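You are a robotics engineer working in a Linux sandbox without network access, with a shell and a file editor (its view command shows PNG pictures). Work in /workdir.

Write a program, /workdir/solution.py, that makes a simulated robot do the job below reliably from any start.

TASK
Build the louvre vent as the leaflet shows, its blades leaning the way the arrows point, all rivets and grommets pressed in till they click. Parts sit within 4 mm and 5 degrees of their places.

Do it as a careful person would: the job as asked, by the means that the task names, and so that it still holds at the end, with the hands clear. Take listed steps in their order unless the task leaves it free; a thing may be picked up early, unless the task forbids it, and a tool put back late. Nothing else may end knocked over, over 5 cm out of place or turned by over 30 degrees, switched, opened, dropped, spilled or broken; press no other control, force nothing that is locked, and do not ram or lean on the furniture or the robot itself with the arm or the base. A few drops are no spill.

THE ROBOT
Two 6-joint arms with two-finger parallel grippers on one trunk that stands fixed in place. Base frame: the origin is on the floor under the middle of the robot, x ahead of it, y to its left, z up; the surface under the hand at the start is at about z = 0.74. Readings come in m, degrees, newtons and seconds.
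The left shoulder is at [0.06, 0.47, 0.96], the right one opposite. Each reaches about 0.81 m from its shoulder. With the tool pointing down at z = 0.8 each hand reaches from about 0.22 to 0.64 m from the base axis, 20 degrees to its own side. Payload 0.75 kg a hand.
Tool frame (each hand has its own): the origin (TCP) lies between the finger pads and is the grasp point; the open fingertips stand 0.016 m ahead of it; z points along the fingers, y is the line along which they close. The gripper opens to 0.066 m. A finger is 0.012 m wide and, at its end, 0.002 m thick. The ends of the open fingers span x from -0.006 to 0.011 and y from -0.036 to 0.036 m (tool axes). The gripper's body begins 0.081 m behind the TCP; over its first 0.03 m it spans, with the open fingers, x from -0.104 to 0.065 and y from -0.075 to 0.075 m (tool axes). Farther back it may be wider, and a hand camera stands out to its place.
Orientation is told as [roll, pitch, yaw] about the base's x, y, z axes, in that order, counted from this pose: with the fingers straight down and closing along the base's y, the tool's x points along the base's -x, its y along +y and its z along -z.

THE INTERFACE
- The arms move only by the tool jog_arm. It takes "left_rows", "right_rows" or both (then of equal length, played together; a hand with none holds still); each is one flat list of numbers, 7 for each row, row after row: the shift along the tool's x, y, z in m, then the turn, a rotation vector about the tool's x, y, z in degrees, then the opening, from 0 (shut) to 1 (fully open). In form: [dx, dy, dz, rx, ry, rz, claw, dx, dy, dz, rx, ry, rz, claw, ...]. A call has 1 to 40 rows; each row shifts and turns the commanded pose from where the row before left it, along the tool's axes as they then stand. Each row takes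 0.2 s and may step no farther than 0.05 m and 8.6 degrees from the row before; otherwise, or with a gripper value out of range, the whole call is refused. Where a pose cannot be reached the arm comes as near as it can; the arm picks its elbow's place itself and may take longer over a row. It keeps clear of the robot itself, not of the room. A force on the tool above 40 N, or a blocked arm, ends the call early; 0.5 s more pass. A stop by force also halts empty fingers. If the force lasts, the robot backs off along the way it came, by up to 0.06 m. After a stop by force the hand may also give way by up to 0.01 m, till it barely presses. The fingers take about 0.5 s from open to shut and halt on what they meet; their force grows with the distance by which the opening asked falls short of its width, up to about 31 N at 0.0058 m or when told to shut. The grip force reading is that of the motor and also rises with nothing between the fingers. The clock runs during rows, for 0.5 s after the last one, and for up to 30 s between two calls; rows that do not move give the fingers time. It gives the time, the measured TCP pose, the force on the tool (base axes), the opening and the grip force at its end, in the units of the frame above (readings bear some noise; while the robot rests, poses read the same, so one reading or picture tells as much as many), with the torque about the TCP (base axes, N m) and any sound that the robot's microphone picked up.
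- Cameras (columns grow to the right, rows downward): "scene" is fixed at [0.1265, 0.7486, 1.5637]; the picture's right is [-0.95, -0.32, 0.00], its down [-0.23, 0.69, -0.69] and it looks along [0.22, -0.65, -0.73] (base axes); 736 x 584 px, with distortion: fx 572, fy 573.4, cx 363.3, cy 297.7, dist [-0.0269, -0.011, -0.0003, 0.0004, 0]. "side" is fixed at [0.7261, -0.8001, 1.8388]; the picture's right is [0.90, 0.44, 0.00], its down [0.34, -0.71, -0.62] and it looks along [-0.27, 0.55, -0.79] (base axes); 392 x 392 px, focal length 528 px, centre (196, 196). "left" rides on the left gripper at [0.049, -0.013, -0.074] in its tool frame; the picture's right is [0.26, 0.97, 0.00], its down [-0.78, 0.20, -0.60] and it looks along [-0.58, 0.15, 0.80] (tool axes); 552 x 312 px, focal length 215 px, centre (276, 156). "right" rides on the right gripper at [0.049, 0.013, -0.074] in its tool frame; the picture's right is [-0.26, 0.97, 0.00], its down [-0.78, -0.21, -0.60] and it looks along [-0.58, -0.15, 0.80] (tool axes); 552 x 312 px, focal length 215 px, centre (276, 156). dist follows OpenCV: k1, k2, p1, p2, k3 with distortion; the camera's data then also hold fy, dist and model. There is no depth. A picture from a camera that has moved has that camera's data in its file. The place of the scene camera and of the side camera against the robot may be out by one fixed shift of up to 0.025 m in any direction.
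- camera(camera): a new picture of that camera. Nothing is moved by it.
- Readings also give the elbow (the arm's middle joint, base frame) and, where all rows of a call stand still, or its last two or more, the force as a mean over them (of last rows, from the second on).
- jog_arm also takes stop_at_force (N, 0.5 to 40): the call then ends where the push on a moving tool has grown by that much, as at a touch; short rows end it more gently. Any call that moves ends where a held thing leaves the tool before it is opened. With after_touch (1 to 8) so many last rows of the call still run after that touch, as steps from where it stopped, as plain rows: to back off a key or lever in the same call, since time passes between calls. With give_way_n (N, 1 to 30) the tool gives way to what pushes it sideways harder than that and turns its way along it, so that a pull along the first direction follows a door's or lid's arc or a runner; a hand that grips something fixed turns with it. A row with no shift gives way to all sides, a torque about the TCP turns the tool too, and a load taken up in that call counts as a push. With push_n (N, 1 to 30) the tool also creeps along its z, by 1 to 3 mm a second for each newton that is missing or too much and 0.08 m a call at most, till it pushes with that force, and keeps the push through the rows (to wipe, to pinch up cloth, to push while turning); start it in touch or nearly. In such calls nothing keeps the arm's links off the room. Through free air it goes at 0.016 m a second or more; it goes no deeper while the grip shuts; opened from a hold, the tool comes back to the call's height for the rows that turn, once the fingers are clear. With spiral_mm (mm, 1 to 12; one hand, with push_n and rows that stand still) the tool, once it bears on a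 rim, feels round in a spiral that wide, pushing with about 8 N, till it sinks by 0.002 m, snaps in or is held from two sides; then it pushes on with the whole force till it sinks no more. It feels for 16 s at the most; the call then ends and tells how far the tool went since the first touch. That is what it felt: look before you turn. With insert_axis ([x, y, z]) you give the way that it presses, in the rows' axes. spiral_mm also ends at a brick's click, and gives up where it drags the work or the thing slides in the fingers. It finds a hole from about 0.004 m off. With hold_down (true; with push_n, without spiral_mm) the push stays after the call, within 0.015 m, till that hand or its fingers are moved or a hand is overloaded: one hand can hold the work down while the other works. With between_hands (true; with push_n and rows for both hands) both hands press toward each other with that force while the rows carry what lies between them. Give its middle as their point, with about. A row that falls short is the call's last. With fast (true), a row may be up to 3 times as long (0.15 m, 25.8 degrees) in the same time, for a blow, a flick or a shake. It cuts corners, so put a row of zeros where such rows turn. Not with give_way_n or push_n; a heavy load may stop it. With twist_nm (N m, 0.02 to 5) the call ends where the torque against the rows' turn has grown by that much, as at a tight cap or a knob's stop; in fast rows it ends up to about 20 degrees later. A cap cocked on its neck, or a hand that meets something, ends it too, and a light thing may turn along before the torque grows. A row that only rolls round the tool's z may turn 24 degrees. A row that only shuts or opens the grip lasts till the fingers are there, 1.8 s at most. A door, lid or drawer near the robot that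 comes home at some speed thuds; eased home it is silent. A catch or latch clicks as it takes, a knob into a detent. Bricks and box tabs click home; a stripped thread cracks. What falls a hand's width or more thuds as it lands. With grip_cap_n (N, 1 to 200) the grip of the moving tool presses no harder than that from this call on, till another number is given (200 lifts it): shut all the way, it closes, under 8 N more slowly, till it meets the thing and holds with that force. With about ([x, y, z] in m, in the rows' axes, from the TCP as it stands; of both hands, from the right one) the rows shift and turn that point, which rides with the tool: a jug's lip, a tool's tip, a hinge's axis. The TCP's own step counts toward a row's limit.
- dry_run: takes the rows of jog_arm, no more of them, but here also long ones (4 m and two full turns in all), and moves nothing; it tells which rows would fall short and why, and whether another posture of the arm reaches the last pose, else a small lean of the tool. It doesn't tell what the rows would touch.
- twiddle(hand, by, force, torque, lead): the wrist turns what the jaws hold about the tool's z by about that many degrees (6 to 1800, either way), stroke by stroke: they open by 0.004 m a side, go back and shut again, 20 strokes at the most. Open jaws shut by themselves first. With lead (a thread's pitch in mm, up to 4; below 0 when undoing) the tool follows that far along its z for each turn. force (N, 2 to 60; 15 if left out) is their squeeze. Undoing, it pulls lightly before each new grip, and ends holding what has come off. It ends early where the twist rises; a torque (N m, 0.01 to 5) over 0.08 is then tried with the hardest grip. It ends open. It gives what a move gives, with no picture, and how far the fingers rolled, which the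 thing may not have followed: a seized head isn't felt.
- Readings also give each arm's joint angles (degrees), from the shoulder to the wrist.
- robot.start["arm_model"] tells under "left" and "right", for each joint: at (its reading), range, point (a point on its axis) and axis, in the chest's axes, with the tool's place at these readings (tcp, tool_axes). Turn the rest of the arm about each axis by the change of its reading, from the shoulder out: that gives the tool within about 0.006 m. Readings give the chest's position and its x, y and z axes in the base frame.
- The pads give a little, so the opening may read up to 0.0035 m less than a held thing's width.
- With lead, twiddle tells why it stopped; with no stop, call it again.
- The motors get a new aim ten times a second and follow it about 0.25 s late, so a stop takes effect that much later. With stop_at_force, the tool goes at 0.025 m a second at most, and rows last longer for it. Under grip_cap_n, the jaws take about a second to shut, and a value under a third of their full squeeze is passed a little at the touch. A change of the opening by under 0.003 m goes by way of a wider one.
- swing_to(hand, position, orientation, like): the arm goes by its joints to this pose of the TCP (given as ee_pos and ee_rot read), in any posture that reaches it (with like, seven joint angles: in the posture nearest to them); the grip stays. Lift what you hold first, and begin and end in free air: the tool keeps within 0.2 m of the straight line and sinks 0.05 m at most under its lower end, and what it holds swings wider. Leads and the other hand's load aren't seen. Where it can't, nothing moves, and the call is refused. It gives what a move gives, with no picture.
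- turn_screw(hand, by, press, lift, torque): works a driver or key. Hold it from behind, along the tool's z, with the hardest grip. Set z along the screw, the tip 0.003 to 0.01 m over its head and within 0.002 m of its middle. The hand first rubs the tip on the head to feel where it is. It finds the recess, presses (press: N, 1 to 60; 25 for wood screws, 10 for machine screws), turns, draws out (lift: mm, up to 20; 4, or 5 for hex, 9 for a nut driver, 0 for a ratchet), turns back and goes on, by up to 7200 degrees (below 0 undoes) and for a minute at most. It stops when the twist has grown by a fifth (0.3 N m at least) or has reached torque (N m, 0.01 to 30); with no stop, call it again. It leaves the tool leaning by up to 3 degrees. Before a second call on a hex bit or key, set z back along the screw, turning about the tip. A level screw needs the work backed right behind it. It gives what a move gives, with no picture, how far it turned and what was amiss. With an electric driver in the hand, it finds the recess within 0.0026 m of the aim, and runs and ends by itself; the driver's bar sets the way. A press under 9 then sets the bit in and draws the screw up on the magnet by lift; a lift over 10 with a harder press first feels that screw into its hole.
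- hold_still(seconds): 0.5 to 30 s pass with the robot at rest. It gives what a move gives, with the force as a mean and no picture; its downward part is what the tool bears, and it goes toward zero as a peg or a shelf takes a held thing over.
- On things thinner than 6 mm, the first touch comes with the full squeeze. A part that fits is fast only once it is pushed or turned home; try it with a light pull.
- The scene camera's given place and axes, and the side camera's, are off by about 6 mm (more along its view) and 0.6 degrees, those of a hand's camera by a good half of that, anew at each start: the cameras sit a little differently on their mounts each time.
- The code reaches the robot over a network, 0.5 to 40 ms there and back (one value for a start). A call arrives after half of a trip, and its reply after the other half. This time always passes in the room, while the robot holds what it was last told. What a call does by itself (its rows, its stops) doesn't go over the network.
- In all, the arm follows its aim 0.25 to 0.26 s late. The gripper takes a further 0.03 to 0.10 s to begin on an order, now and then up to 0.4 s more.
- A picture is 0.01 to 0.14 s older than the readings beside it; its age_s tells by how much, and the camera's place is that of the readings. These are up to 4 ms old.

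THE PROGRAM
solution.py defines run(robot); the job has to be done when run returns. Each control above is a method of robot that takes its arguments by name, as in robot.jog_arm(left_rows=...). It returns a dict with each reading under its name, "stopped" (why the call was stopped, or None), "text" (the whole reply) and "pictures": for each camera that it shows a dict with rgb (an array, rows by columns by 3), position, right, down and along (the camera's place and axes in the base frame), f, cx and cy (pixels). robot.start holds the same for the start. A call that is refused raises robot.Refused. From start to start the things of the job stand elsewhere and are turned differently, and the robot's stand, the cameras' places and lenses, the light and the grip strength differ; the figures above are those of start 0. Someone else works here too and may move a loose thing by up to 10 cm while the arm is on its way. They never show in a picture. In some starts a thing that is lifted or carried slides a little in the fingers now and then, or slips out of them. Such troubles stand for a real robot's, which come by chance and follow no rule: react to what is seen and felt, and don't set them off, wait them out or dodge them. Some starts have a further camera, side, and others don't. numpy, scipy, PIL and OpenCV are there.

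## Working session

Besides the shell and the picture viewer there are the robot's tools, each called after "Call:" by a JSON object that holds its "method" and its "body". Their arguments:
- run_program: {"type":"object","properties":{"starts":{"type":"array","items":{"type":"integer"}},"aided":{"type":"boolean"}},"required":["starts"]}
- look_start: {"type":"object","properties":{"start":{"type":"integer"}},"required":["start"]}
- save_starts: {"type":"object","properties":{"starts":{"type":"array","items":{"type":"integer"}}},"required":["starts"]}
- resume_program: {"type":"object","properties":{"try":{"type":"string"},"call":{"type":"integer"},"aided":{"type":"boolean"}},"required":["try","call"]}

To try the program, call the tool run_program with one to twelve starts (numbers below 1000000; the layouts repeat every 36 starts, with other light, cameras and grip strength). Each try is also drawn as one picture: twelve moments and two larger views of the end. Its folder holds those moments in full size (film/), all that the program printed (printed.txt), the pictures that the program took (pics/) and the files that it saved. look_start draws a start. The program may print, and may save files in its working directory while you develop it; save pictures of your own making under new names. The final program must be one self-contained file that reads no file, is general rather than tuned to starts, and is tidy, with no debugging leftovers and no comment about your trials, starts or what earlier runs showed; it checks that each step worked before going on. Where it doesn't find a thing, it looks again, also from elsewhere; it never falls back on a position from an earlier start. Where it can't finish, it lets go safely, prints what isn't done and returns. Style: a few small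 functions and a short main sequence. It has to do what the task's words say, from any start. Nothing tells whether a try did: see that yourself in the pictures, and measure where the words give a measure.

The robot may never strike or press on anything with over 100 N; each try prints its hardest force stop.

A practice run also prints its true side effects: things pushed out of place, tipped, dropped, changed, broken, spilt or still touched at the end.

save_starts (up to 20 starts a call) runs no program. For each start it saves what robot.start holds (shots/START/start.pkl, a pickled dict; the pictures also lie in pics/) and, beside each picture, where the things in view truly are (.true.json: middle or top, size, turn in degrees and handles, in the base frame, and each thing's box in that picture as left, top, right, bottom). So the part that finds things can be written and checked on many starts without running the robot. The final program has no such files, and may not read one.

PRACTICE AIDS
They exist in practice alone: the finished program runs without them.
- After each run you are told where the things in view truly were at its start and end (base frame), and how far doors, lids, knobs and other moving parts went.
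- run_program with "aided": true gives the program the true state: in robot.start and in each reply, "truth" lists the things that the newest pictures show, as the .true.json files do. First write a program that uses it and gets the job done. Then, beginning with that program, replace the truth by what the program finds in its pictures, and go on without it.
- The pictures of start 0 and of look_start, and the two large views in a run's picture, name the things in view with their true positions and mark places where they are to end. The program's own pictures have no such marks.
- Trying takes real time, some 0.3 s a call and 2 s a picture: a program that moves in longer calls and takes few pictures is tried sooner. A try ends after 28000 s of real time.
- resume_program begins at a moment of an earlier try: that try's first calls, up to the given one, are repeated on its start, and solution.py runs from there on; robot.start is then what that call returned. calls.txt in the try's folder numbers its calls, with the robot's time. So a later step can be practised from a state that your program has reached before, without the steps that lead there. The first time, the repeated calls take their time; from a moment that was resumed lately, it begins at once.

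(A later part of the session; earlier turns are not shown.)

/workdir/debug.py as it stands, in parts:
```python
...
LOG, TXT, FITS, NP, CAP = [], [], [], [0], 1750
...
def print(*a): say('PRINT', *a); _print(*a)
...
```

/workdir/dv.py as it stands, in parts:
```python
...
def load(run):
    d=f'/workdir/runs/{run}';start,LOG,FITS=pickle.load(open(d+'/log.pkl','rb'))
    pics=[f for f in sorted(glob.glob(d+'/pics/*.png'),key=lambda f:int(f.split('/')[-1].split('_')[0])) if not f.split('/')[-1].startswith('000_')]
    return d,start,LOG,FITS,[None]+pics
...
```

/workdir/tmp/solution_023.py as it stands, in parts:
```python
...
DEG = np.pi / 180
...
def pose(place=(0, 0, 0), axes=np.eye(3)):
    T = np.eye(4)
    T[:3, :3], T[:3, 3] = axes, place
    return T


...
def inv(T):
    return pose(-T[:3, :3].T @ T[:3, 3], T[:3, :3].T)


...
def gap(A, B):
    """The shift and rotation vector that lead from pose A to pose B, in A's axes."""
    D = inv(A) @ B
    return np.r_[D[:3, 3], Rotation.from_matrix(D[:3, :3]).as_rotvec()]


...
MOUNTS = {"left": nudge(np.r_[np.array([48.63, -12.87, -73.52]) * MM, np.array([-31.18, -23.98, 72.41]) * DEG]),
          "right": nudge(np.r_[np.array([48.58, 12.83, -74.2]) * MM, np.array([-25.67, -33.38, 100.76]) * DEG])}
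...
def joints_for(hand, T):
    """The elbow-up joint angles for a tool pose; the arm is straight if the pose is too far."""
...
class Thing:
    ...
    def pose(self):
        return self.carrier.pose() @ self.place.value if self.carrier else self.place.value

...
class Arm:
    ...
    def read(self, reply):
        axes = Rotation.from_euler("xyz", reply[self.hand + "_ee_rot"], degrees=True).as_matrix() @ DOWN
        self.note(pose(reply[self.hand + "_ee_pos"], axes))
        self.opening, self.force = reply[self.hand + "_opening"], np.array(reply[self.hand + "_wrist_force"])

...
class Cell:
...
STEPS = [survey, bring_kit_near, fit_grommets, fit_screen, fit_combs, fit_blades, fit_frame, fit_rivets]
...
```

```bash
cd /workdir && cp tmp/solution_023.py solution.py && head -12 runs/024_start228/log.txt && awk '/next_move.*rivet/{c++} {l[NR]=$0} /next_move.*frame/{s=NR} END{for(i=s;i<=NR;i++)print l[i]}' runs/024_start228/log.txt | awk '/next_move.*rivet/{p=1} p' | cut -c1-190 | head -150
```

```text
    pic 1 l all q0.78 [-3.1  2.2  6.9  0.1  0.1  0. ]
    pic 2 r all q0.78 [-0.9 -0.5  3.1 -0.2 -0.   0.1]
    best pic 3 q0.71 (array([581.7,   8.4, 758.7]), array([-0.1, -0. ,  1. ]), -5)
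    pic 3 l all q0.71 [-1.  -0.   1.6  0.2  0.1  0. ]
    pic 4 l all q0.74 [-4.   6.2 -0.7 -0.9  0.7 -0.3]
    pic 4 l housing q0.75 [-0.1  0.   0.1 -0.1 -0.   0.1]
    odds pic 4 219.0 q0.75 [0. 0. 0.] 1.0 -105
    odds pic 4 208.7 q0.75 [0. 0. 0.] 1.0 -105
orient -> [call 9 t17] housing -2
    pic 5 l all q0.72 [-1.1 -1.1 -1.2  0.2  0.2  0. ]
    pic 6 r all q0.69 [20.  -1.3 -6.4 -3.1 -0.5  1.9]
seek [call 14 t33] frame
next_move -> [call 788 t1200] rivet left cost 5.9 lean 40>40 from [-150.1  189.9   14. ] to [ 93.7 -61.7  12. ] final True
    pic 298 l all q0.70 [-1.1 -1.4 -1.1  0.   0.2  0.1]
    pic 298 l frame q0.73 [ 0.1  0.2 -0.4  0.  -0.1 -0. ]
    pic 298 l rivet q0.70 [ 0.2 -0.1  0.3 -0.1  0.1 -0. ]
    pic 299 l all q0.68 [-0.8 -1.2  0.2  0.  -0.  -0.1]
    pic 299 l rivet q0.71 [ 0.  -0.1 -0.  -0.1  0.1 -0. ]
take_hold -> [call 800 t1223] True rivet opening 13.9 err [ 0.1 -1.1  0.   0.3  0.  -0.2] q [ 67.6  28.7 120.  -57.5  50.1 135.3]
    pic 300 l all q0.74 [ 1.   1.6 -0.1  0.1  0.1 -0.1]
    pic 300 l frame q0.73 [ 0.1 -0.  -0.1 -0.   0.1 -0. ]
    pic 300 l rivet q0.68 [ 0.2 -0.3 -0.3  1.  -0.6  0.2]
cramped -> [call 803 t1231] False [-0.1 -0.4 -0.2  1.1  0.6 -0.7]
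    pic 301 l all q0.73 [ 0.8  0.  -0.2 -0.  -0.  -0.1]
    pic 301 l frame q0.72 [ 0.1  0.1  0.   0.   0.  -0.1]
    pic 301 l rivet q0.67 [ 0.1 -0.  -0.1  0.6  0.1  0.1]
  lined [call 808 t1237] [-0.   0.9 -0.1  0.1 -0.1 -0.4] aside [0. 0.] waist -45
  at 8 lag 0.7 [-0.3 -0.7 -0.7  0.3 -0.1 -0.3] F [-7.  7.  2.]
  at 5 lag 0.9 [ 0.3 -0.6  0.9 -0.4  0.1  0.2] F [ 4. -6.  0.]
    pic 302 l all q0.71 [ 0.7  0.7 -0.3 -0.1 -0.  -0.2]
    pic 302 l frame q0.71 [ 0.2  0.   0.   0.   0.1 -0. ]
    pic 302 l rivet q0.64 [ 0.  -0.1 -0.1  0.3  0.3  0. ]
  nosnap lag 2.0
thumb [call 818 t1248] 
  ! call 826 t1258.4 None heard: snap
    pic 303 l all q0.74 [-0.6  0.2 -0.5  0.1  0.   0.1]
    pic 303 l frame q0.74 [-0.   0.2  0.   0.   0.  -0.1]
    pic 303 l rivet q0.69 [ 0.4 -0.8  0.6  0.1  0.1 -0. ]
  sitlag 0.7
sits -> [call 829 t1261] True rivet [ 0.4 -0.7  0.6  0.1  0.1  0. ]
next_move -> [call 829 t1261] rivet left cost 0.9 lean 10>10 from [-150.3  244.9   13.9] to [-93.7 -61.7  12. ] final True
    pic 304 l all q0.70 [-1.6 -1.3  0.9 -0.1 -0.1 -0.2]
    pic 304 l rivet q0.64 [ 0.2 -0.   0.1  0.1 -0.1 -0. ]
    pic 305 l all q0.70 [ 0.1  0.3  0.2  0.  -0.   0. ]
    pic 305 l rivet q0.69 [ 0.1 -0.   0.1 -0.1  0.1 -0. ]
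take_hold -> [call 838 t1278] True rivet opening 13.7 err [-1.1 -0.4 -0.   0.2 -0.3 -0. ] q [ 43.9  16.4 130.  -20.6  27.5  68.6]
    pic 306 l all q0.69 [-0.3 -1.9 -0.1 -0.  -0.1  0.1]
    pic 306 l frame q0.67 [ 0.   0.4 -0.1 -0.  -0.1 -0. ]
    pic 306 l rivet q0.64 [ 0.4 -0.3  0.2 -0.1  0.3  0. ]
cramped -> [call 841 t1285] False [-0.6 -0.2  0.1  0.1 -0.6  0. ]
    pic 307 l all q0.70 [ 0.   0.1  0.  -0.   0.   0.1]
    pic 307 l frame q0.70 [ 0.1  0.1 -0.1  0.  -0.1 -0. ]
    pic 307 l rivet q0.64 [ 0.1 -0.  -0.1 -0.   0.1  0. ]
  lined [call 846 t1292] [ 0.9  0.   0.1 -0.1 -0.1 -0.2] aside [0. 0.] waist -58
  at 8 lag 0.4 [-0.4  0.2  0.1 -0.  -0.  -0.1] F [ 2. -4.  3.]
  at 5 lag 1.4 [ 0.7 -1.1  1.4 -0.2 -0.2  0.2] F [-3.  6.  1.]
  ! call 849 t1294.6 None heard: snap
    pic 308 l all q0.69 [-0.6 -0.2 -0.1  0.   0.   0.1]
    pic 308 l frame q0.68 [ 0.   0.  -0.1  0.  -0.1 -0.1]
    pic 308 l rivet q0.68 [ 0.5 -0.2  0.9  0.   0.1  0. ]
  sitlag 0.9
sits -> [call 854 t1300] True rivet [ 0.5 -0.1  0.9  0.   0.1  0. ]
next_move -> [call 854 t1300] rivet left cost 1.8 lean 20>20 from [-149.9  299.9   14. ] to [93.7 61.7 12. ] final True
    pic 309 l all q0.72 [-0.5 -0.5 -0.4  0.   0.  -0. ]
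    pic 309 l rivet q0.65 [-0.1 -0.2  0.2  0.  -0.  -0. ]
    pic 310 l all q0.69 [-0.6 -0.6  0.4  0.  -0.1 -0.1]
    pic 310 l rivet q0.70 [-0.1 -0.1  0.1  0.1  0.1 -0. ]
take_hold -> [call 864 t1317] True rivet opening 13.7 err [ 0.  -0.1  0.6 -0.  -0.1  0.2] q [ 43.3  13.6 138.4 -46.   27.1 106.2]
    pic 311 l all q0.73 [-0.   0.5 -0.5 -0.2  0.1 -0.2]
    pic 311 l frame q0.73 [-0.   0.   0.2 -0.   0.2  0. ]
    pic 311 l rivet q0.67 [-0.1  0.2 -0.5  0.1  0.1 -0. ]
cramped -> [call 867 t1325] False [-0.3 -0.1  0.2 -0.1 -0.2  0.2]
    pic 312 l all q0.70 [ 0.   0.3  0.1  0.1  0.  -0. ]
    pic 312 l frame q0.69 [0.  0.  0.1 0.  0.1 0. ]
    pic 312 l rivet q0.68 [ 0.1  0.  -0.1  0.3  0.1 -0. ]
  lined [call 873 t1333] [ 0.2 -0.5  0.3 -0.  -0.   0.2] aside [0. 0.] waist -37
  at 8 lag 0.4 [ 0.  -0.4  0.1 -0.  -0.  -0.2] F [ 2. -2.  2.]
  at 5 lag 0.3 [-0.  -0.4 -0.2 -0.  -0.  -0.2] F [ 3. -2.  2.]
  ! call 876 t1335.7 None heard: snap
    pic 313 l all q0.73 [-0.1  0.1  0.1 -0.  -0.  -0.1]
    pic 313 l frame q0.73 [-0.1 -0.   0.2 -0.   0.1  0. ]
    pic 313 l rivet q0.67 [-0.4 -0.7  0.6  0.1 -0.1 -0. ]
  sitlag 0.6
sits -> [call 881 t1341] True rivet [-0.4 -0.6  0.6  0.1 -0.1  0. ]
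next_move -> [call 881 t1341] rivet left cost 1.0 lean 10>10 from [-149.9  354.1   14.1] to [-93.7  61.7  12. ] final True
    pic 314 l all q0.71 [ 0.1  0.3 -0.4  0.2 -0.3  0.1]
    pic 314 l rivet q0.63/0.63 [-0.3 -0.2  0.3  0.2 -0.1  0. ]
    pic 315 l all q0.71 [-0.4 -0.6 -0.1  0.1 -0.1 -0.1]
    pic 315 l rivet q0.68 [-0.  -0.   0.1 -0.1 -0.1 -0. ]
take_hold -> [call 890 t1357] True rivet opening 13.6 err [-0.1 -0.4  0.3  0.1  0.1  0.3] q [ 27.1  11.  139.8 -23.8  25.9  84.9]
    pic 316 l all q0.73 [-1.1 -0.5  0.  -0.1 -0.1 -0.1]
    pic 316 l frame q0.75 [-0.   0.  -0.2  0.   0.   0. ]
    pic 316 l rivet q0.62/0.62 [0.2 0.  0.  0.1 0.3 0. ]
cramped -> [call 893 t1364] False [-0.  -0.1  0.3  0.4  0.2  0.2]
    pic 317 l all q0.72 [ 0.2 -0.2 -0.   0.1  0.  -0. ]
    pic 317 l frame q0.75 [ 0.  -0.  -0.2  0.   0.   0. ]
    pic 317 l rivet q0.63 [ 0. -0.  0.  0.  0.  0.]
  lined [call 898 t1370] [ 0.3  0.6  0.7 -0.1  0.1 -0.2] aside [0. 0.] waist -50
  at 8 lag 0.5 [ 0.6  0.1  0.2 -0.2 -0.  -0.3] F [ 2. -2.  3.]
  at 5 lag 0.2 [ 0.2 -0.1  0.2 -0.1  0.  -0.3] F [ 1. -2.  3.]
  ! call 901 t1373.1 None heard: snap
    pic 318 l all q0.72 [-0.8 -0.1  0.1 -0.   0.  -0.1]
    pic 318 l frame q0.73 [-0.1  0.1 -0.1  0.  -0.   0. ]
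    pic 318 l rivet q0.67 [ 0.4  0.3  0.6 -0.   0.1  0. ]
  sitlag 0.5
sits -> [call 906 t1379] True rivet [ 0.4  0.2  0.5 -0.   0.1  0. ]
next_leg -> [call 908 t1382] right rail [-181.3  -54.7   21. ] leg [63.3 -2.5  0. ] left [106.5  -3.3  -0.1   0.    0.    0.6]
    pic 319 r all q0.63 [-1.3 -0.4  0.7 -0.1 -0.2 -0.4]
    pic 319 r frame q0.70 [-0.   0.  -0.1  0.  -0.  -0. ]
    pic 320 r all q0.58/0.62 [-0.4 -0.  -0.3 -0.   0.1 -0. ]
    pic 320 r frame q0.70 [-0.1 -0.   0.   0.  -0.  -0. ]
take_hold -> [call 920 t1407] True board opening 14.2 err [-0.3  0.2 -1.4  0.  -0.1  0.1] q [62.9 43.4 80.1 -2.7 58.8 64.4]
pull -> [call 930 t1417] [63.3 -2.5  0. ] F [2.  2.8 0.3]
    pic 321 r all q0.70 [ 0.2  1.1  1.3 -0.  -0.4  0.6]
next_leg -> [call 934 t1423] left rail [-181.3   54.7   21. ] leg [41.2 -2.1  0. ] left [40.5 -9.8  0.1  0.   0.  -3.7]
    pic 322 l all q0.66 [ 3.2 -1.5 -0.1  0.   0.1 -0.1]
    pic 322 l frame q0.69 [-0.6  0.4 -0.2 -0.1 -0.2  0.1]
    pic 323 l all q0.62/0.62 [ 0.4 -0.3 -0.8  0.3  0.  -0.1]
    pic 323 l frame q0.63 [-0.1  0.2  0.   0.  -0.   0. ]
take_hold -> [call 948 t1452] True board opening 13.9 err [-0.5 -0.2  0.8  0.1  0.   0.1] q [55.4 43.  81.3 -2.5 54.5 53.5]
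pull -> [call 956 t1460] [41.2 -2.1  0. ] F [-0.9 -1.6  4.3]
    pic 324 l all q0.69 [-4.1  1.3  0.4 -0.  -0.3  0.3]
slide_board -> [call 960 t1466] [ 3.4 -3.7  0.2  0.   0.1 -1.8] board [573.   31.5 753.9] 2.8
```

```bash
cd /workdir && ls *.py && cat fake.py | head -60; ls runs/024_start228; ls runs/024_start228/pics | head; nproc; grep -l "log.pkl" *.py
```

```text
arm0.py
att.py
ba0.py
ba1.py
body.py
build.py
cl.py
cp.py
crop.py
debug.py
dev.py
dims.py
drift.py
dv.py
e1.py
e2.py
e3.py
e4.py
ed.py
fake.py
fing.py
fr.py
fr2.py
fr3.py
fr4.py
fr5.py
geo.py
h1.py
h2.py
h3.py
jq.py
kin.py
model0.py
mont.py
offl.py
replay.py
rw.py
sh.py
show.py
snapid.py
solution.py
summ.py
t.py
t1.py
t10.py
t11.py
t12.py
t13.py
t14.py
t15.py
t16.py
t17.py
t18.py
t19.py
t2.py
t20.py
t21.py
t22.py
t23.py
t24.py
t25.py
t26.py
t27.py
t28.py
t29.py
t3.py
t30.py
t31.py
t32.py
t33.py
t34.py
t35.py
t36.py
t37.py
t38.py
t39.py
t4.py
t5.py
t6.py
t7.py
t8.py
t9.py
tr.py
truth.py
zc.py
zm.py
zoom.py
# offline stand-in: ideal arms, perfect sight. Checks code paths, clearances, reach and time.
src=open('offl.py').read();exec(src[:src.index('OUT=[]')])
class Fake:
    Refused=RuntimeError
    def __init__(s,start):
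        s.start=start;s.t=0;s.n=0;s.cmd={};s.open={'left':.066,'right':.066};s.low=[];s.cell=None
        s.T={h:pose(start[h+'_ee_pos'],Rotation.from_euler('xyz',start[h+'_ee_rot'],degrees=True).as_matrix()@DOWN) for h in s.open}
    def reply(s,text=''):
        r={'stopped':None,'text':text}
        for h,T in s.T.items(): r.update({h+'_ee_pos':T[:3,3],h+'_ee_rot':Rotation.from_matrix(T[:3,:3]@DOWN).as_euler('xyz',degrees=True),h+'_opening':s.open[h],h+'_wrist_force':[0,0,0]})
        return r
    def go(s,h):
        q=joints_for(h,s.cmd[h]);q=q+sag(h,q+sag(h,q));p=joints_for(h,s.T[h]);s.T[h]=chain(h,np.clip(p,q-FRICTION,q+FRICTION))[0]
    def swing_to(s,hand,position,orientation,like):
        s.cmd[hand]=pose(position,Rotation.from_euler('xyz',orientation,degrees=True).as_matrix()@DOWN);s.go(hand);s.t+=1.5;return s.reply()
    def jog_arm(s,**k):
        h='left' if 'left_rows' in k else 'right';s.n+=1;s.t+=.5;o='left' if h=='right' else 'right'
        for row in np.reshape(k[h+'_rows'],(-1,7)):
            s.cmd[h]=s.cmd[h]@nudge(np.r_[row[:3],row[3:6]*DEG]);s.go(h);s.open[h]=row[6]*FULL_OPENING;s.t+=.2
            s.low.append((HAND_SHAPE.distance(carry(inv(s.T[o])@s.T[h],hand_points(.06))),s.n))
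        return s.reply()
class View:
    def __init__(s,arm): s.arm=arm;s.cell=arm.cell;s.located=True;PIC[0]+=1
    def locate(s): return True
    def sees(s,t,*a): return True
    def best_of(s,*a): return 0,None
    def odds(s,t,T): return 10*(inv(t.pose())@T)[0,0]
PIC=[0]
def calibrate(arm): arm.swing(joints_for(arm.hand, hand_pose((0.36, arm.side * 0.17, 1.04), 0, 15)))
def find_housing(cell,a): pass
def seek(cell,*parts):
    for p in parts:
        if p.lost(): p.place.value=free(cell,p,holes(cell))[0].place
def grips(arm,g): return True
def slide_board(cell,goal,w): cell.board.place.value=inv(cell.table.pose())@goal()
def lag(*a): return 0
_press=press
def press(move,T,forces): _press(move,T,forces[:1]);move.arm.cell.snaps+=1
_watch=watch
def watch(arm,point):
    _watch(arm,point);e=arm.eye();d=point-e[:3,3];W.append(f'{arm.hand[0]}{np.linalg.norm(d)*100:.0f}/{np.arccos(-unit(d)[2])/DEG:.0f}/{heading(d):.0f}')
if __name__=='__main__':
  for s in map(int,sys.argv[1:]):
    cell=setup(s);f=Fake(cell.robot.start);cell.robot=f;Cell_=Cell;Cell=lambda r:cell;W=[];PIC[0]=0;t0=time.time()
    try: run(f)
    except Trouble as e: print('TROUBLE',e)
    Cell=Cell_;print(s,f'sim {f.t:.0f} calls {f.n} pics {PIC[0]} nearest hands {min(f.low)[0]*1e3:.0f}@{min(f.low)[1]} cpu {time.time()-t0:.0f}',' '.join(W),flush=True)
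calls.txt
film
film.png
log.pkl
log.txt
pics
printed.txt
solution.py
000_left.json
000_left.png
000_right.json
000_right.png
000_scene.json
000_scene.png
000_side.json
000_side.png
002_left.json
002_left.png
2
ba0.py
ba1.py
debug.py
dv.py
fing.py
fr.py
replay.py
show.py
snapid.py
t1.py
t2.py
t4.py
t5.py
t7.py
t8.py
```

```bash
cd /workdir && cat replay.py; ls runs/024_start228/pics | grep png | sed -n '1,12p' | tr '\n' ' '
```

```text
# replay.py run... : replays a try with its own program and records every fit's inputs in tmp/rec_RUN.pkl
import sys,pickle,glob,cv2,numpy as np,time
class End(BaseException): pass
def replay(run):
    d=f'/workdir/runs/{run}';start,LOG,FITS=pickle.load(open(d+'/log.pkl','rb'))
    pics=[f for f in sorted(glob.glob(d+'/pics/*.png'),key=lambda f:int(f.split('/')[-1].split('_')[0])) if not f.split('/')[-1].startswith('000_')]
    src=open(d+'/solution.py').read();src=src[:src.index('# ======')]
    G={};exec(src,G);G['print']=lambda *a:0
    class R:
        class Refused(Exception): pass
        n=p=0
        def __getattr__(s,name):
            def call(**k):
                if s.n>=len(LOG) or LOG[s.n][0]!=name: raise End
                r=LOG[s.n][2];s.n+=1
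                if isinstance(r,str): raise s.Refused(r)
                if name=='camera':
                    r=dict(r,pictures={c:dict(p,rgb=cv2.imread(pics[s.p])[:,:,::-1].copy()) for c,p in r['pictures'].items()});s.p+=1
                return r
            return call
    robot=R();robot.start=start;REC=[];V=G['View'];_fit,_init=V.fit,V.__init__
    def init(self,arm): _init(self,arm);self.number=robot.p
    def fit(self,shape,function,others=(),slack=()):
        b=self.cell.belief;prior,slopes=b.linearise(function);k=G['doubt_of'](0.2,0.1)
        things=self.cell.things;name=next((t.name for t in things if t.shape is shape),'all')
        T=[(t.name,self.place_of(t),getattr(t.carrier,'name',getattr(t.carrier,'hand',None)),t in self.cell.landmarks) for t in things]
        rec=dict(pic=self.number,file=pics[self.number-1],hand=self.arm.hand,name=name,prior=prior,tight=slopes@b.doubt@slopes.T+k,wide=slopes@b.widened(slack)@slopes.T+k if slack else None,
                 flexed=slopes@b.widened([(self.arm.flex,G['doubt_of'](3,.5))])@slopes.T+k,things=T,other=G['inv'](self.arm.eye())@self.arm.other().pose(),mount=self.arm.mount.value,opening=self.arm.opening,eye=self.arm.eye())
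        rec['ok']=_fit(self,shape,function,others,slack);rec['post']=function();REC.append(rec);return rec['ok']
    V.fit,V.__init__=fit,init;t=time.time()
    try: G['run'](robot)
    except End: pass
    print(run,robot.n,'of',len(LOG),len(REC),round(time.time()-t),flush=True);pickle.dump(REC,open(f'/workdir/tmp/rec_{run}.pkl','wb'))
for run in sys.argv[1:]: replay(run)
000_left.png 000_right.png 000_scene.png 000_side.png 002_left.png 004_right.png 008_left.png 011_left.png 013_left.png 018_right.png 023_left.png 026_left.png 
```

```bash
cd /workdir && export OMP_NUM_THREADS=1 && cat > u1.py <<'E'
import sys,pickle,glob,cv2,numpy as np,time,json
exec(open('tmp/solution_023.py').read())
np.set_printoptions(precision=1,suppress=True,linewidth=200)
class End(BaseException): pass
d='runs/024_start228';start,LOG,FITS=pickle.load(open(d+'/log.pkl','rb'))
pics=[f for f in sorted(glob.glob(d+'/pics/*.png'),key=lambda f:int(f.split('/')[-1].split('_')[0])) if not f.split('/')[-1].startswith('000_')]
class R:
    class Refused(Exception): pass
    n=p=0
    def __getattr__(s,name):
        def call(**k):
            if s.n>=len(LOG) or LOG[s.n][0]!=name: raise End
            r=LOG[s.n][2];s.n+=1
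            if name=='camera':
                r=dict(r,pictures={c:dict(p,rgb=cv2.imread(pics[s.p])[:,:,::-1].copy()) for c,p in r['pictures'].items()});s.p+=1
            return r
        return call
robot=R();robot.start=start;cell=Cell(robot)
for step in STEPS[:-1]:
    step(cell);print(step.__name__,robot.n,[np.r_[gap(MOUNTS[a.hand],a.mount.value)[:3]*1e3,gap(MOUNTS[a.hand],a.mount.value)[3:]/DEG] for a in cell.arms],flush=True)
cell.robot=None
for a in cell.arms: a.view=None
for t in cell.things:
    if hasattr(t,'kind'): t.kindname=t.kind.name
pickle.dump(cell,open('tmp/cell228.pkl','wb'))
E
time python3 u1.py
```

```text
survey 19 [array([-1.6,  1. , -7.7, -0.2,  0.1, -0. ]), array([ 0.2,  1. , -3.1, -0. ,  0. , -0.2])]
bring_kit_near 170 [array([-1.6,  0.8, -7.7, -0.4,  0.2, -0. ]), array([ 0.1,  1. , -3. , -0. ,  0.1, -0.2])]
fit_grommets 296 [array([-1.6,  0.8, -7.7, -0.4,  0.1, -0. ]), array([ 0.2,  0.9, -3. , -0. ,  0.1, -0.1])]
fit_screen 373 [array([-1.5,  0.8, -7.7, -0.4,  0.1, -0. ]), array([ 0.3,  1. , -3.1,  0. ,  0.1, -0.1])]
fit_combs 450 [array([-1.5,  0.8, -7.6, -0.4,  0.1, -0. ]), array([ 0.3,  0.9, -3. ,  0. ,  0. , -0.1])]
fit_blades 714 [array([-1.4,  0.7, -7.7, -0.4,  0. , -0. ]), array([ 0.1,  0.8, -3.1, -0. ,  0. , -0.2])]
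fit_frame 788 [array([-1.4,  0.8, -7.8, -0.3,  0.1, -0. ]), array([ 0.1,  0.8, -3.1, -0. ,  0.1, -0.2])]
real	1m24.078s
user	1m22.967s
sys	0m0.455s
```

```bash
cd /workdir && python3 - <<'E'
import cv2,glob,numpy as np,json
def pic(run,n): return cv2.imread(glob.glob(f'runs/{run}/pics/{n:03d}_*.png')[0])
def z(im,x0,y0,x1,y1,s): 
    im=cv2.resize(im[y0:y1,x0:x1],None,fx=s,fy=s,interpolation=cv2.INTER_CUBIC);return (255*(im/255)**.6).astype(np.uint8)
P=[f for f in sorted(glob.glob('runs/024_start228/pics/*.png'),key=lambda f:int(f.split('/')[-1].split('_')[0])) if not f.split('/')[-1].startswith('000_')]
A=[z(cv2.imread(P[n-1]),130,0,430,150,2.4) for n in (300,301,311,312)]
B=[z(pic('023_start228',n),130,0,430,150,2.4) for n in (921,928,1613,1620)]
cv2.imwrite('tmp/b.png',np.hstack([np.vstack(A),np.vstack(B)]))
E
```

```text
(no output)
```

View /workdir/tmp/b.png

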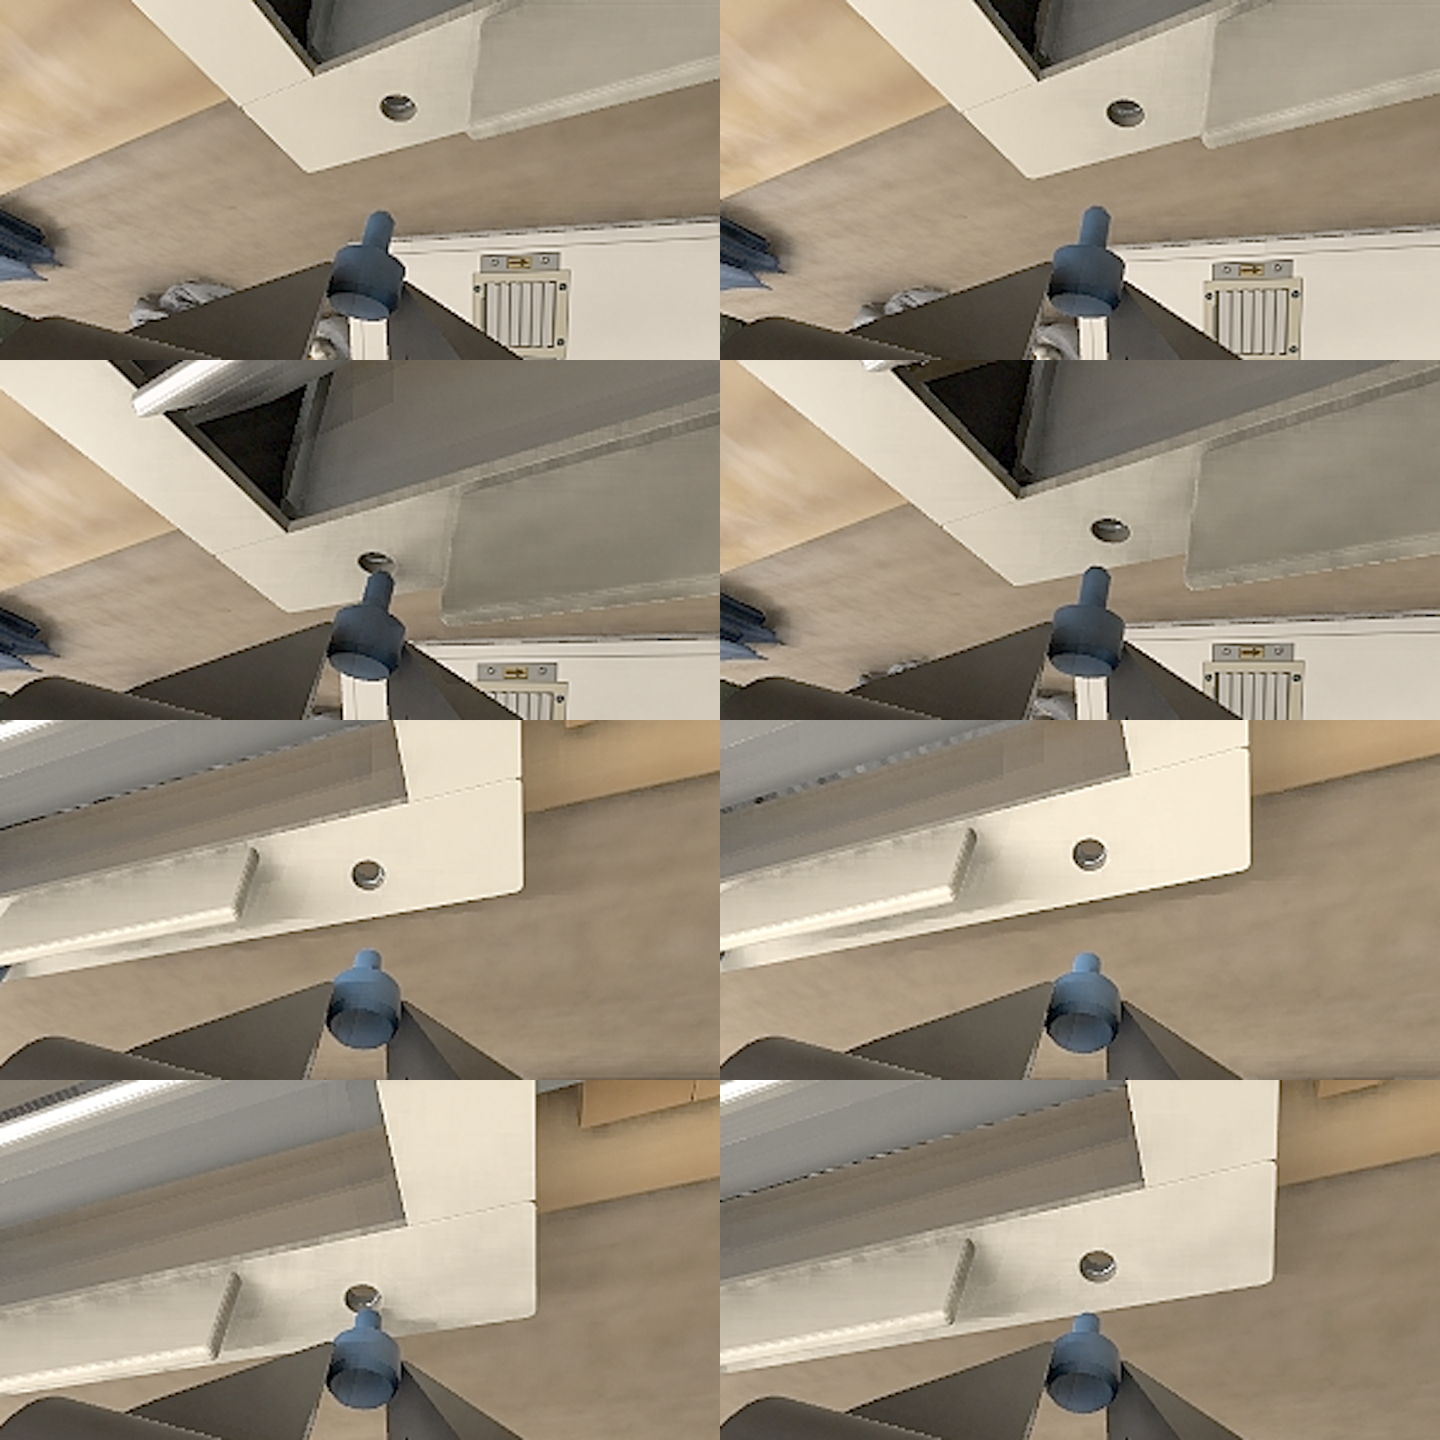

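```bash
cd /workdir && cat > u2.py <<'E'
import sys,glob,json
for run in sys.argv[1:]:
    C=[l.split() for l in open(f'runs/{run}/calls.txt')]
    P=[f for f in sorted(glob.glob(f'runs/{run}/pics/*.png'),key=lambda f:int(f.split('/')[-1].split('_')[0])) if not f.split('/')[-1].startswith('000_')]
    out=[];n=0;p=0
    for c in C:
        if c[3]=='camera':
            name=P[p].split('/')[-1];p+=1;out.append(f"{n}{name.split('_')[1][0]}"+(f"[{name.split('_')[0]}]" if p%10==0 else ''));n=0
        elif c[3]=='swing_to': out.append('SWING')
        else: n+=1
    print(run,' '.join(out[:420]))
E
python3 u2.py 023_start228 024_start228 | fold -w 230; for s in 217 218 219 220 221 222 223 224 225 226 227 228; do echo -n "$s:$(grep -c swing runs/023_start$s/calls.txt) "; done
```

```text
023_start228 SWING 0l SWING 0r 2l 1l 1l 2r 2l 1l 1l 1l[031] 1l 1l 1l 1l 1l 1l 1l 1l 2r 1r[059] 2l 1l 8l 1l 10l 1l 1l 6l 1l 11l[119] 1l 1l 7l 1l 9l 1l 1l 8l 1l 9l[173] 2r 1r 15r 2l 1l 17l 1l 1l 16l 1l[247] 1l 6l 3l 6l 2r 1r 5r 1r 6
r 2l[293] 1l 6l 1l 10l 2r 1r 8r 1r 8r 2l[346] 1l 8l 6l 10l 1l 1l 6l 3l 7l 2r[404] 1r 1r 5r 1r 6r 2l 2l 8r 0l 4r[446] 0l 4r 0l 1r 0l 1r 0l 1r 0l 1r[465] 0l 1r 0l 1r 0l 1r 0l 1r 0l 1r[480] 0l 3r 2r 1r 5l 0r 1l 0r 3l 0r[506] 1l 0r 1l
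 0r 1l 0r 1l 0r 3l 3l[527] 4l 11r 0l 3r 0l 6r 0l 1r 0l 1r[564] 0l 1r 0l 1r 0l 3r 2r 1r 6l 0r[588] 1l 0r 1l 0r 1l 0r 1l 0r 1l 0r[604] 1l 0r 1l 0r 1l 0r 3l 2r 1r 5l[628] 0r 1l 0r 3l 0r 1l 0r 1l 0r 1l[646] 0r 1l 0r 1l 0r 1l 0r 3l 2r 
1r[665] 8l 0r 1l 0r 2l 0r 1l 0r 1l 0r[689] 1l 0r 1l 0r 1l 0r 1l 0r 3l 2r[708] 1r 5l 0r 1l 0r 1l 0r 1l 0r 1l[729] 0r 1l 0r 1l 0r 1l 0r 1l 0r 3l[746] 2r 1r 7l 0r 1l 0r 5l 0r 1l 0r[774] 1l 0r 1l 0r 1l 0r 1l 0r 1l 0r[789] 3l 2r 1r 10l
 0r 1l 0r 4l 0r 1l[822] 0r 1l 0r 1l 0r 1l 0r 1l 0r 1l[837] 0r 3l 2l 1l 2l 14r 0l 3r 0l 7r[880] 0l 1r 0l 1r 0l 1r 0l 1r 0l 1r[895] 0l 1r 0l 1r 0l 3r 2l 4l 5l 6l[928] 8l 7l 8l 2l 8l 8l 7l 8l 7l 8l[1010] 7l 8l 7l 8l 2l 8l 8l 7l 8l 7l
[1091] 8l 2l 8l 8l 7l 8l 2l 8l 8l 7l[1168] 8l 3l 2l 4l 10l 1l 1l 1l 1l 2l[1212] 7l 6l 9l 2l 9l 3l 8l 7l 8l 7l[1289] 8l 1l 8l 7l 8l 2l 2l 8l 7l 8l[1359] 7l 8l 7l 8l 7l 8l 2l 8l 2l 5l[1432] 1l 2l 7l 6l 8l 1l 8l 2l 8l 6l[1492] 8l 5l 
9l 8l 8l 6l 9l 2l 8l 5l[1571] 8l 2l 9l 5l 2l 4l 5l 6l 8l 7l[1637] 8l 7l 8l 7l 8l 7l 8l 7l 8l 7l[1723] 8l 7l 8l 2l 8l 7l 8l 7l
024_start228 SWING 0l SWING 0r 2l 1l 1l 2r 2l 1l 1l 1l[031] 1l 1l 1l 1l 1l 1l 1l 1l 2r 1r[059] 2l 1l 5l 1l 9l 1l 1l 5l 1l 8l[110] 1l 1l 5l 1l 7l 1l 1l 5l 1l 6l[153] 2r 1r 16r 2l 1l 15l 1l 1l 5l 1l[214] 5l 2r 1r 5r 1r 6r 4r 2l 1l 4
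l[259] 1l 7l 2r 1r 4r 1r 7r 2l 1l 4l[302] 1l 9l 1l 1l 4l 1l 9l 2r 1r 1r[344] 4r 1r 7r 2l 2l 7r 0l 2r 0l 6r[388] 0l 1r 0l 1r 0l 1r 0l 1r 0l 1r[403] 0l 1r 0l 1r 0l 1r 0l 3r 2r 1r[423] 6l 0r 1l 0r 2l 0r 1l 0r 1l 0r[444] 1l 0r 1l 0r 3
l 3l 1l 8r 0l 1r[473] 0l 4r 0l 1r 0l 1r 0l 1r 0l 1r[492] 0l 3r 2r 1r 6l 0r 1l 0r 4l 0r[520] 1l 0r 1l 0r 1l 0r 1l 0r 1l 0r[535] 1l 0r 3l 2r 1r 5l 0r 1l 0r 1l[560] 0r 1l 0r 1l 0r 1l 0r 1l 0r 1l[575] 0r 1l 0r 3l 2r 1r 6l 0r 1l 0r[600
] 4l 0r 1l 0r 1l 0r 1l 0r 1l 0r[618] 1l 0r 1l 0r 3l 2r 1r 9l 0r 1l[647] 0r 5l 0r 1l 0r 1l 0r 1l 0r 1l[666] 0r 1l 0r 1l 0r 3l 2r 1r 8l 0r[693] 1l 0r 4l 0r 1l 0r 1l 0r 1l 0r[711] 1l 0r 1l 0r 1l 0r 3l 2r 1r 6l[737] 0r 1l 0r 2l 0r 1l 
0r 1l 0r 1l[753] 0r 1l 0r 1l 0r 1l 0r 3l 2l 1l[773] 2l 6l 1l 8l 1l 2l 7r 0l 2r 0l[813] 3r 0l 1r 0l 1r 0l 1r 0l 1r 0l[830] 1r 0l 1r 0l 1r 0l 3r 2l 2l 8l[859] 3l 7l 13l 1l 1l 7l 2l 9l 1l 1l[915] 8l 1l 11l 1l 1l 7l 1l 10l 4r 2r[972] 
19r 2l 1l 20l
217:2 218:2 219:2 220:2 221:2 222:2 223:2 224:2 225:3 226:2 227:2 228:2 
```

```bash
cd /workdir && export OMP_NUM_THREADS=1 && cat > u3.py <<'E'
import sys,glob,json
exec(open('tmp/solution_023.py').read())
np.set_printoptions(precision=2,suppress=True,linewidth=200)
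def L(run):
    P=[f for f in sorted(glob.glob(f'runs/{run}/pics/*.json'),key=lambda f:int(f.split('/')[-1].split('_')[0])) if not f.split('/')[-1].startswith('000_') and 'true' not in f]
    out=[]
    for f in P:
        j=json.load(open(f));h=f.split('_')[-1][:-5];ax=Rotation.from_matrix(np.array([j[k] for k in('right','down','along')]).T).as_matrix()
        T=pose(j['position'],ax)@inv(MOUNTS[h]);out.append((f.split('/')[-1],T,joints_for(h,T)/DEG))
    return out
A,B=L('023_start228'),L('024_start228')
for a,b in list(zip(A,B))[:42]: print(a[0],b[0],((a[1]-b[1])[:3,3]*1e3).round(1),(a[2]-b[2]).round(2),'q',b[2].round())
E
python3 u3.py; paste <(sed -n 1,75p runs/023_start228/calls.txt) <(sed -n 1,75p runs/024_start228/calls.txt) | awk '{printf "%s:%s/%s%s ",$1,$2,$6,substr($4,1,1)}'
```

```text
002_left.json 002_left.json [0.1 0.5 0.3] [ 0.01 -0.05  0.02 -0.13  0.04  0.35] q [ 50.   7.  87. -11.  77.  52.]
004_right.json 004_right.json [-0.2  0.3  0.9] [ 0.11 -0.07 -0.05 -0.14  0.02  0.17] q [ 50.   5.  88. -12.  77.  52.]
008_left.json 008_left.json [ 0.2 -0.2  0.4] [ 0.01  0.02 -0.08 -0.04  0.02 -0.43] q [47. 17. 78. -3. 63. 28.]
011_left.json 011_left.json [ 0.8 -0.3  1.8] [-0.06  0.16 -0.66  0.11  0.32 -0.17] q [38. 59. 30. -5. 88. 38.]
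013_left.json 013_left.json [ 0.9  0.  -0.4] [-0.01  0.15 -0.13 -0.22 -0.    0.09] q [ 47.  24.  89. -15.  56.  38.]
018_right.json 018_right.json [-1.4 -0.5  0.9] [ 0.07 -0.45  0.58  0.02 -0.36  0.53] q [ 51.  26.  84. -14.  61.  49.]
023_left.json 023_left.json [ 0.3 -1.3 -0.3] [ 0.21  0.48 -0.84 -0.25  0.38  0.66] q [ 20.  45.  27.   1. 114.  16.]
026_left.json 026_left.json [ 0.5 -1.1 -0.7] [ 0.1   0.25 -0.27 -0.    0.09 -0.18] q [29. 22. 95. -4. 60. 24.]
028_left.json 028_left.json [-0.5 -1.3 -1.4] [ 0.19  0.08  0.17  0.04 -0.23  0.16] q [29. 12. 83.  4. 97. 24.]
031_left.json 031_left.json [-0.5 -0.2  0.6] [ 0.05 -0.09 -0.06  0.1   0.31 -0.08] q [ 15.  10. 132. -10.  31.  37.]
034_left.json 034_left.json [-0.3 -0.9  0.7] [ 0.27 -0.11 -0.05 -0.39  0.2   0.79] q [  8.   9. 132.   6.  32. -45.]
036_left.json 036_left.json [ 0.7 -0.7  0.6] [ 0.01 -0.06 -0.07  0.03 -0.06 -0.12] q [ 36.   8. 134. -11.  31.  37.]
039_left.json 039_left.json [-0.2 -0.6  0. ] [ 0.22  0.1  -0.2  -0.37  0.31  0.44] q [ 28.   7. 135.   8.  30. -46.]
041_left.json 041_left.json [-0.2 -0.4 -2.2] [ 0.02  0.37 -0.16  0.13  0.04  0.19] q [50. 23. 98. -8. 50. 32.]
044_left.json 044_left.json [ 0.3 -2.1  0.7] [ 0.13  0.17 -0.48  0.07  0.33 -0.21] q [ 44.  28. 100.   4.  45. -40.]
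047_left.json 047_left.json [ 1.3 -1.8  0.9] [ 0.25  0.28 -0.52 -0.04  0.17  0.3 ] q [20.  0. 98.  3. 94. 13.]
049_left.json 049_left.json [ 0.6 -2.   1.3] [ 0.22  0.33 -0.76  0.03  0.49  0.4 ] q [ 15.  25.  63.   1. 105.   9.]
052_left.json 052_left.json [ 1.1 -1.1  2.1] [ 0.09  1.24 -2.8  -0.23  1.46  0.42] q [ 53.  45.  29.  11. 114.  51.]
057_right.json 056_right.json [ 2.   0.4 -0.4] [-0.1   0.19 -0.23 -0.12 -0.19 -0.03] q [ 44.  29.  98.   4.  48. -35.]
059_right.json 059_right.json [ 1.2 -0.6 -1.5] [-0.18  0.23 -0.07  0.04 -0.15  0.14] q [50. 30. 96. -8. 50. 37.]
063_left.json 063_left.json [1.2 0.7 1.1] [ 0.01 -0.05 -0.26 -0.47  0.23  0.8 ] q [  6.   8. 128.  11.  38. -70.]
066_left.json 065_left.json [ 1.4 -0.7  1.5] [ 0.03 -0.09 -0.28  0.07  0.26  0.31] q [  7.  13. 129.  13.  32. -71.]
076_left.json 073_left.json [ 0.6  0.6 -0.1] [ 0.02  0.21 -0.42 -0.41  0.65  0.24] q [ 37.  25. 104.  -4.  39.   3.]
079_left.json 075_left.json [-0.8 -1.4  1.4] [ 0.28 -0.14 -0.1  -0.29  0.28  0.85] q [ 37.  28. 104.  -4.  36.   3.]
091_left.json 086_left.json [-0.8  0.6  0.1] [ 0.14  0.09 -0.27 -0.43  0.81  0.85] q [ 37.  24. 104.  -5.  39.   3.]
093_left.json 089_left.json [ 1.1 -1.6 -0.1] [ 0.19  0.43 -0.6  -0.07  0.5  -0.41] q [ 37.   6. 131. -15.  36.  56.]
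096_left.json 091_left.json [ 3.2 -1.8  1.6] [-0.05  0.15 -0.75  0.14  0.5  -0.34] q [ 37.  11. 133. -18.  29.  60.]
104_left.json 098_left.json [ 2.8 -1.7  0.8] [ 0.26  0.21 -0.53 -0.48  0.06  0.38] q [ 16.  15. 122.  -2.  32.  -5.]
106_left.json 100_left.json [ 1.2 -0.9 -0.3] [ 0.2   0.19 -0.23 -0.46 -0.04  0.61] q [ 16.  18. 122.  -3.  29.  -4.]
119_left.json 110_left.json [1.7 1.1 0.3] [-0.33  0.32 -0.69  0.42  0.82 -1.37] q [ 16.  13. 122.  -3.  31.  -3.]
122_left.json 112_left.json [ 0.5 -0.5  0.4] [-0.03  0.17 -0.44  0.11  0.5  -0.06] q [ 47.  24. 101.  -3.  43.  -4.]
124_left.json 114_left.json [ 1.7  0.  -0.2] [-0.07  0.29 -0.52 -0.26  0.48  0.07] q [ 47.  29. 101.  -2.  39.  -4.]
133_left.json 121_left.json [0.1 0.8 0.9] [-0.14 -0.07 -0.17  0.16  0.48 -0.11] q [ 31.  22. 111.  -2.  36.  -5.]
135_left.json 123_left.json [ 0.2  1.1 -0.6] [-0.06  0.06  0.07 -0.33 -0.06  0.52] q [ 31.  24. 112.  -3.  33.  -4.]
146_left.json 132_left.json [-0.4  0.4  0.3] [-0.05  0.12 -0.41  0.2   0.89  0.13] q [ 31.  20. 112.  -4.  35.  -4.]
148_left.json 135_left.json [ 0.1 -1.1  0.9] [-0.05  0.05 -0.3   0.64  0.02 -1.34] q [ 67.  47.  69. -31.  28.  38.]
151_left.json 137_left.json [1.9 0.6 2.5] [-0.12 -0.11 -0.39  0.41  0.69 -0.96] q [ 67.  53.  65. -32.  26.  39.]
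161_left.json 144_left.json [ 0.4 -0.8  1. ] [-0.27 -0.31 -0.24  1.01 -0.33 -1.65] q [ 44.  25. 117. -58.  51. 125.]
163_left.json 146_left.json [ 0.  -1.3  0.9] [ 0.   -0.18 -0.18  0.54 -0.09 -0.85] q [ 44.  28. 117. -60.  50. 128.]
173_left.json 153_left.json [ 1.7 -2.3 -0.7] [ 0.05  0.48 -0.78  0.4   0.24 -0.62] q [ 44.  24. 117. -58.  52. 124.]
177_right.json 157_right.json [ 1.4  0.4 -1. ] [-0.13  0.34 -0.46  0.11  0.08 -0.29] q [53. 49. 58. -3. 75. 53.]
179_right.json 159_right.json [ 0.5 -1.4  0.4] [-0.16 -0.42  0.73  0.07 -0.55 -0.4 ] q [53. 52. 58. -3. 72. 54.]
1:1.4/1.4s 2:1.4/1.4c 3:2.8/2.8s 4:2.8/2.9c 5:8.3/8.3j 6:10.8/10.9j 7:10.8/10.9c 8:17.0/17.3j 9:17.0/17.3c 10:21.7/22.1j 11:21.8/22.1c 12:27.1/27.4j 13:32.6/33.0j 14:32.7/33.0c 15:38.4/39.1j 16:45.2/46.0j 17:45.2/46.0c 18:52.3/53.4j 19:52.4/53.4c 20:56.3/57.4j 21:56.3/57.4c 22:62.1/63.4j 23:62.1/63.4c 24:67.5/68.8j 25:67.5/68.8c 26:72.2/73.7j 27:72.2/73.7c 28:77.7/79.4j 29:77.7/79.4c 30:82.4/84.3j 31:82.4/84.3c 32:87.7/89.9j 33:87.7/89.9c 34:95.0/97.3j 35:95.0/97.3c 36:99.0/101.6j 37:99.0/101.6c 38:104.2/106.9j 39:104.2/106.9c 40:111.5/114.4j 41:117.5/120.4j 42:117.5/120.4c 43:122.5/125.7j 44:122.5/125.8c 45:129.3/132.6j 46:134.2/137.5j 47:134.2/137.6c 48:136.1/139.4j 49:136.1/139.5c 50:137.6/140.9j 51:138.9/142.8j 52:140.2/144.2j 53:142.2/145.9j 54:143.5/150.1j 55:144.8/150.1j 56:146.6/151.8j 57:150.7/151.8j 58:150.8/153.3c 59:152.4/154.6j 60:152.4/155.9c 61:153.8/157.2j 62:155.2/158.4j 63:156.5/159.3j 64:157.8/160.7j 65:159.2/162.4j 66:160.1/163.9j 67:161.0/163.9j 68:162.4/167.6j 69:164.1/167.6j 70:165.8/169.4j 71:165.8/169.5c 72:169.4/170.9j 73:169.4/172.8c 74:171.3/174.2j 75:171.3/175.9c 
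```

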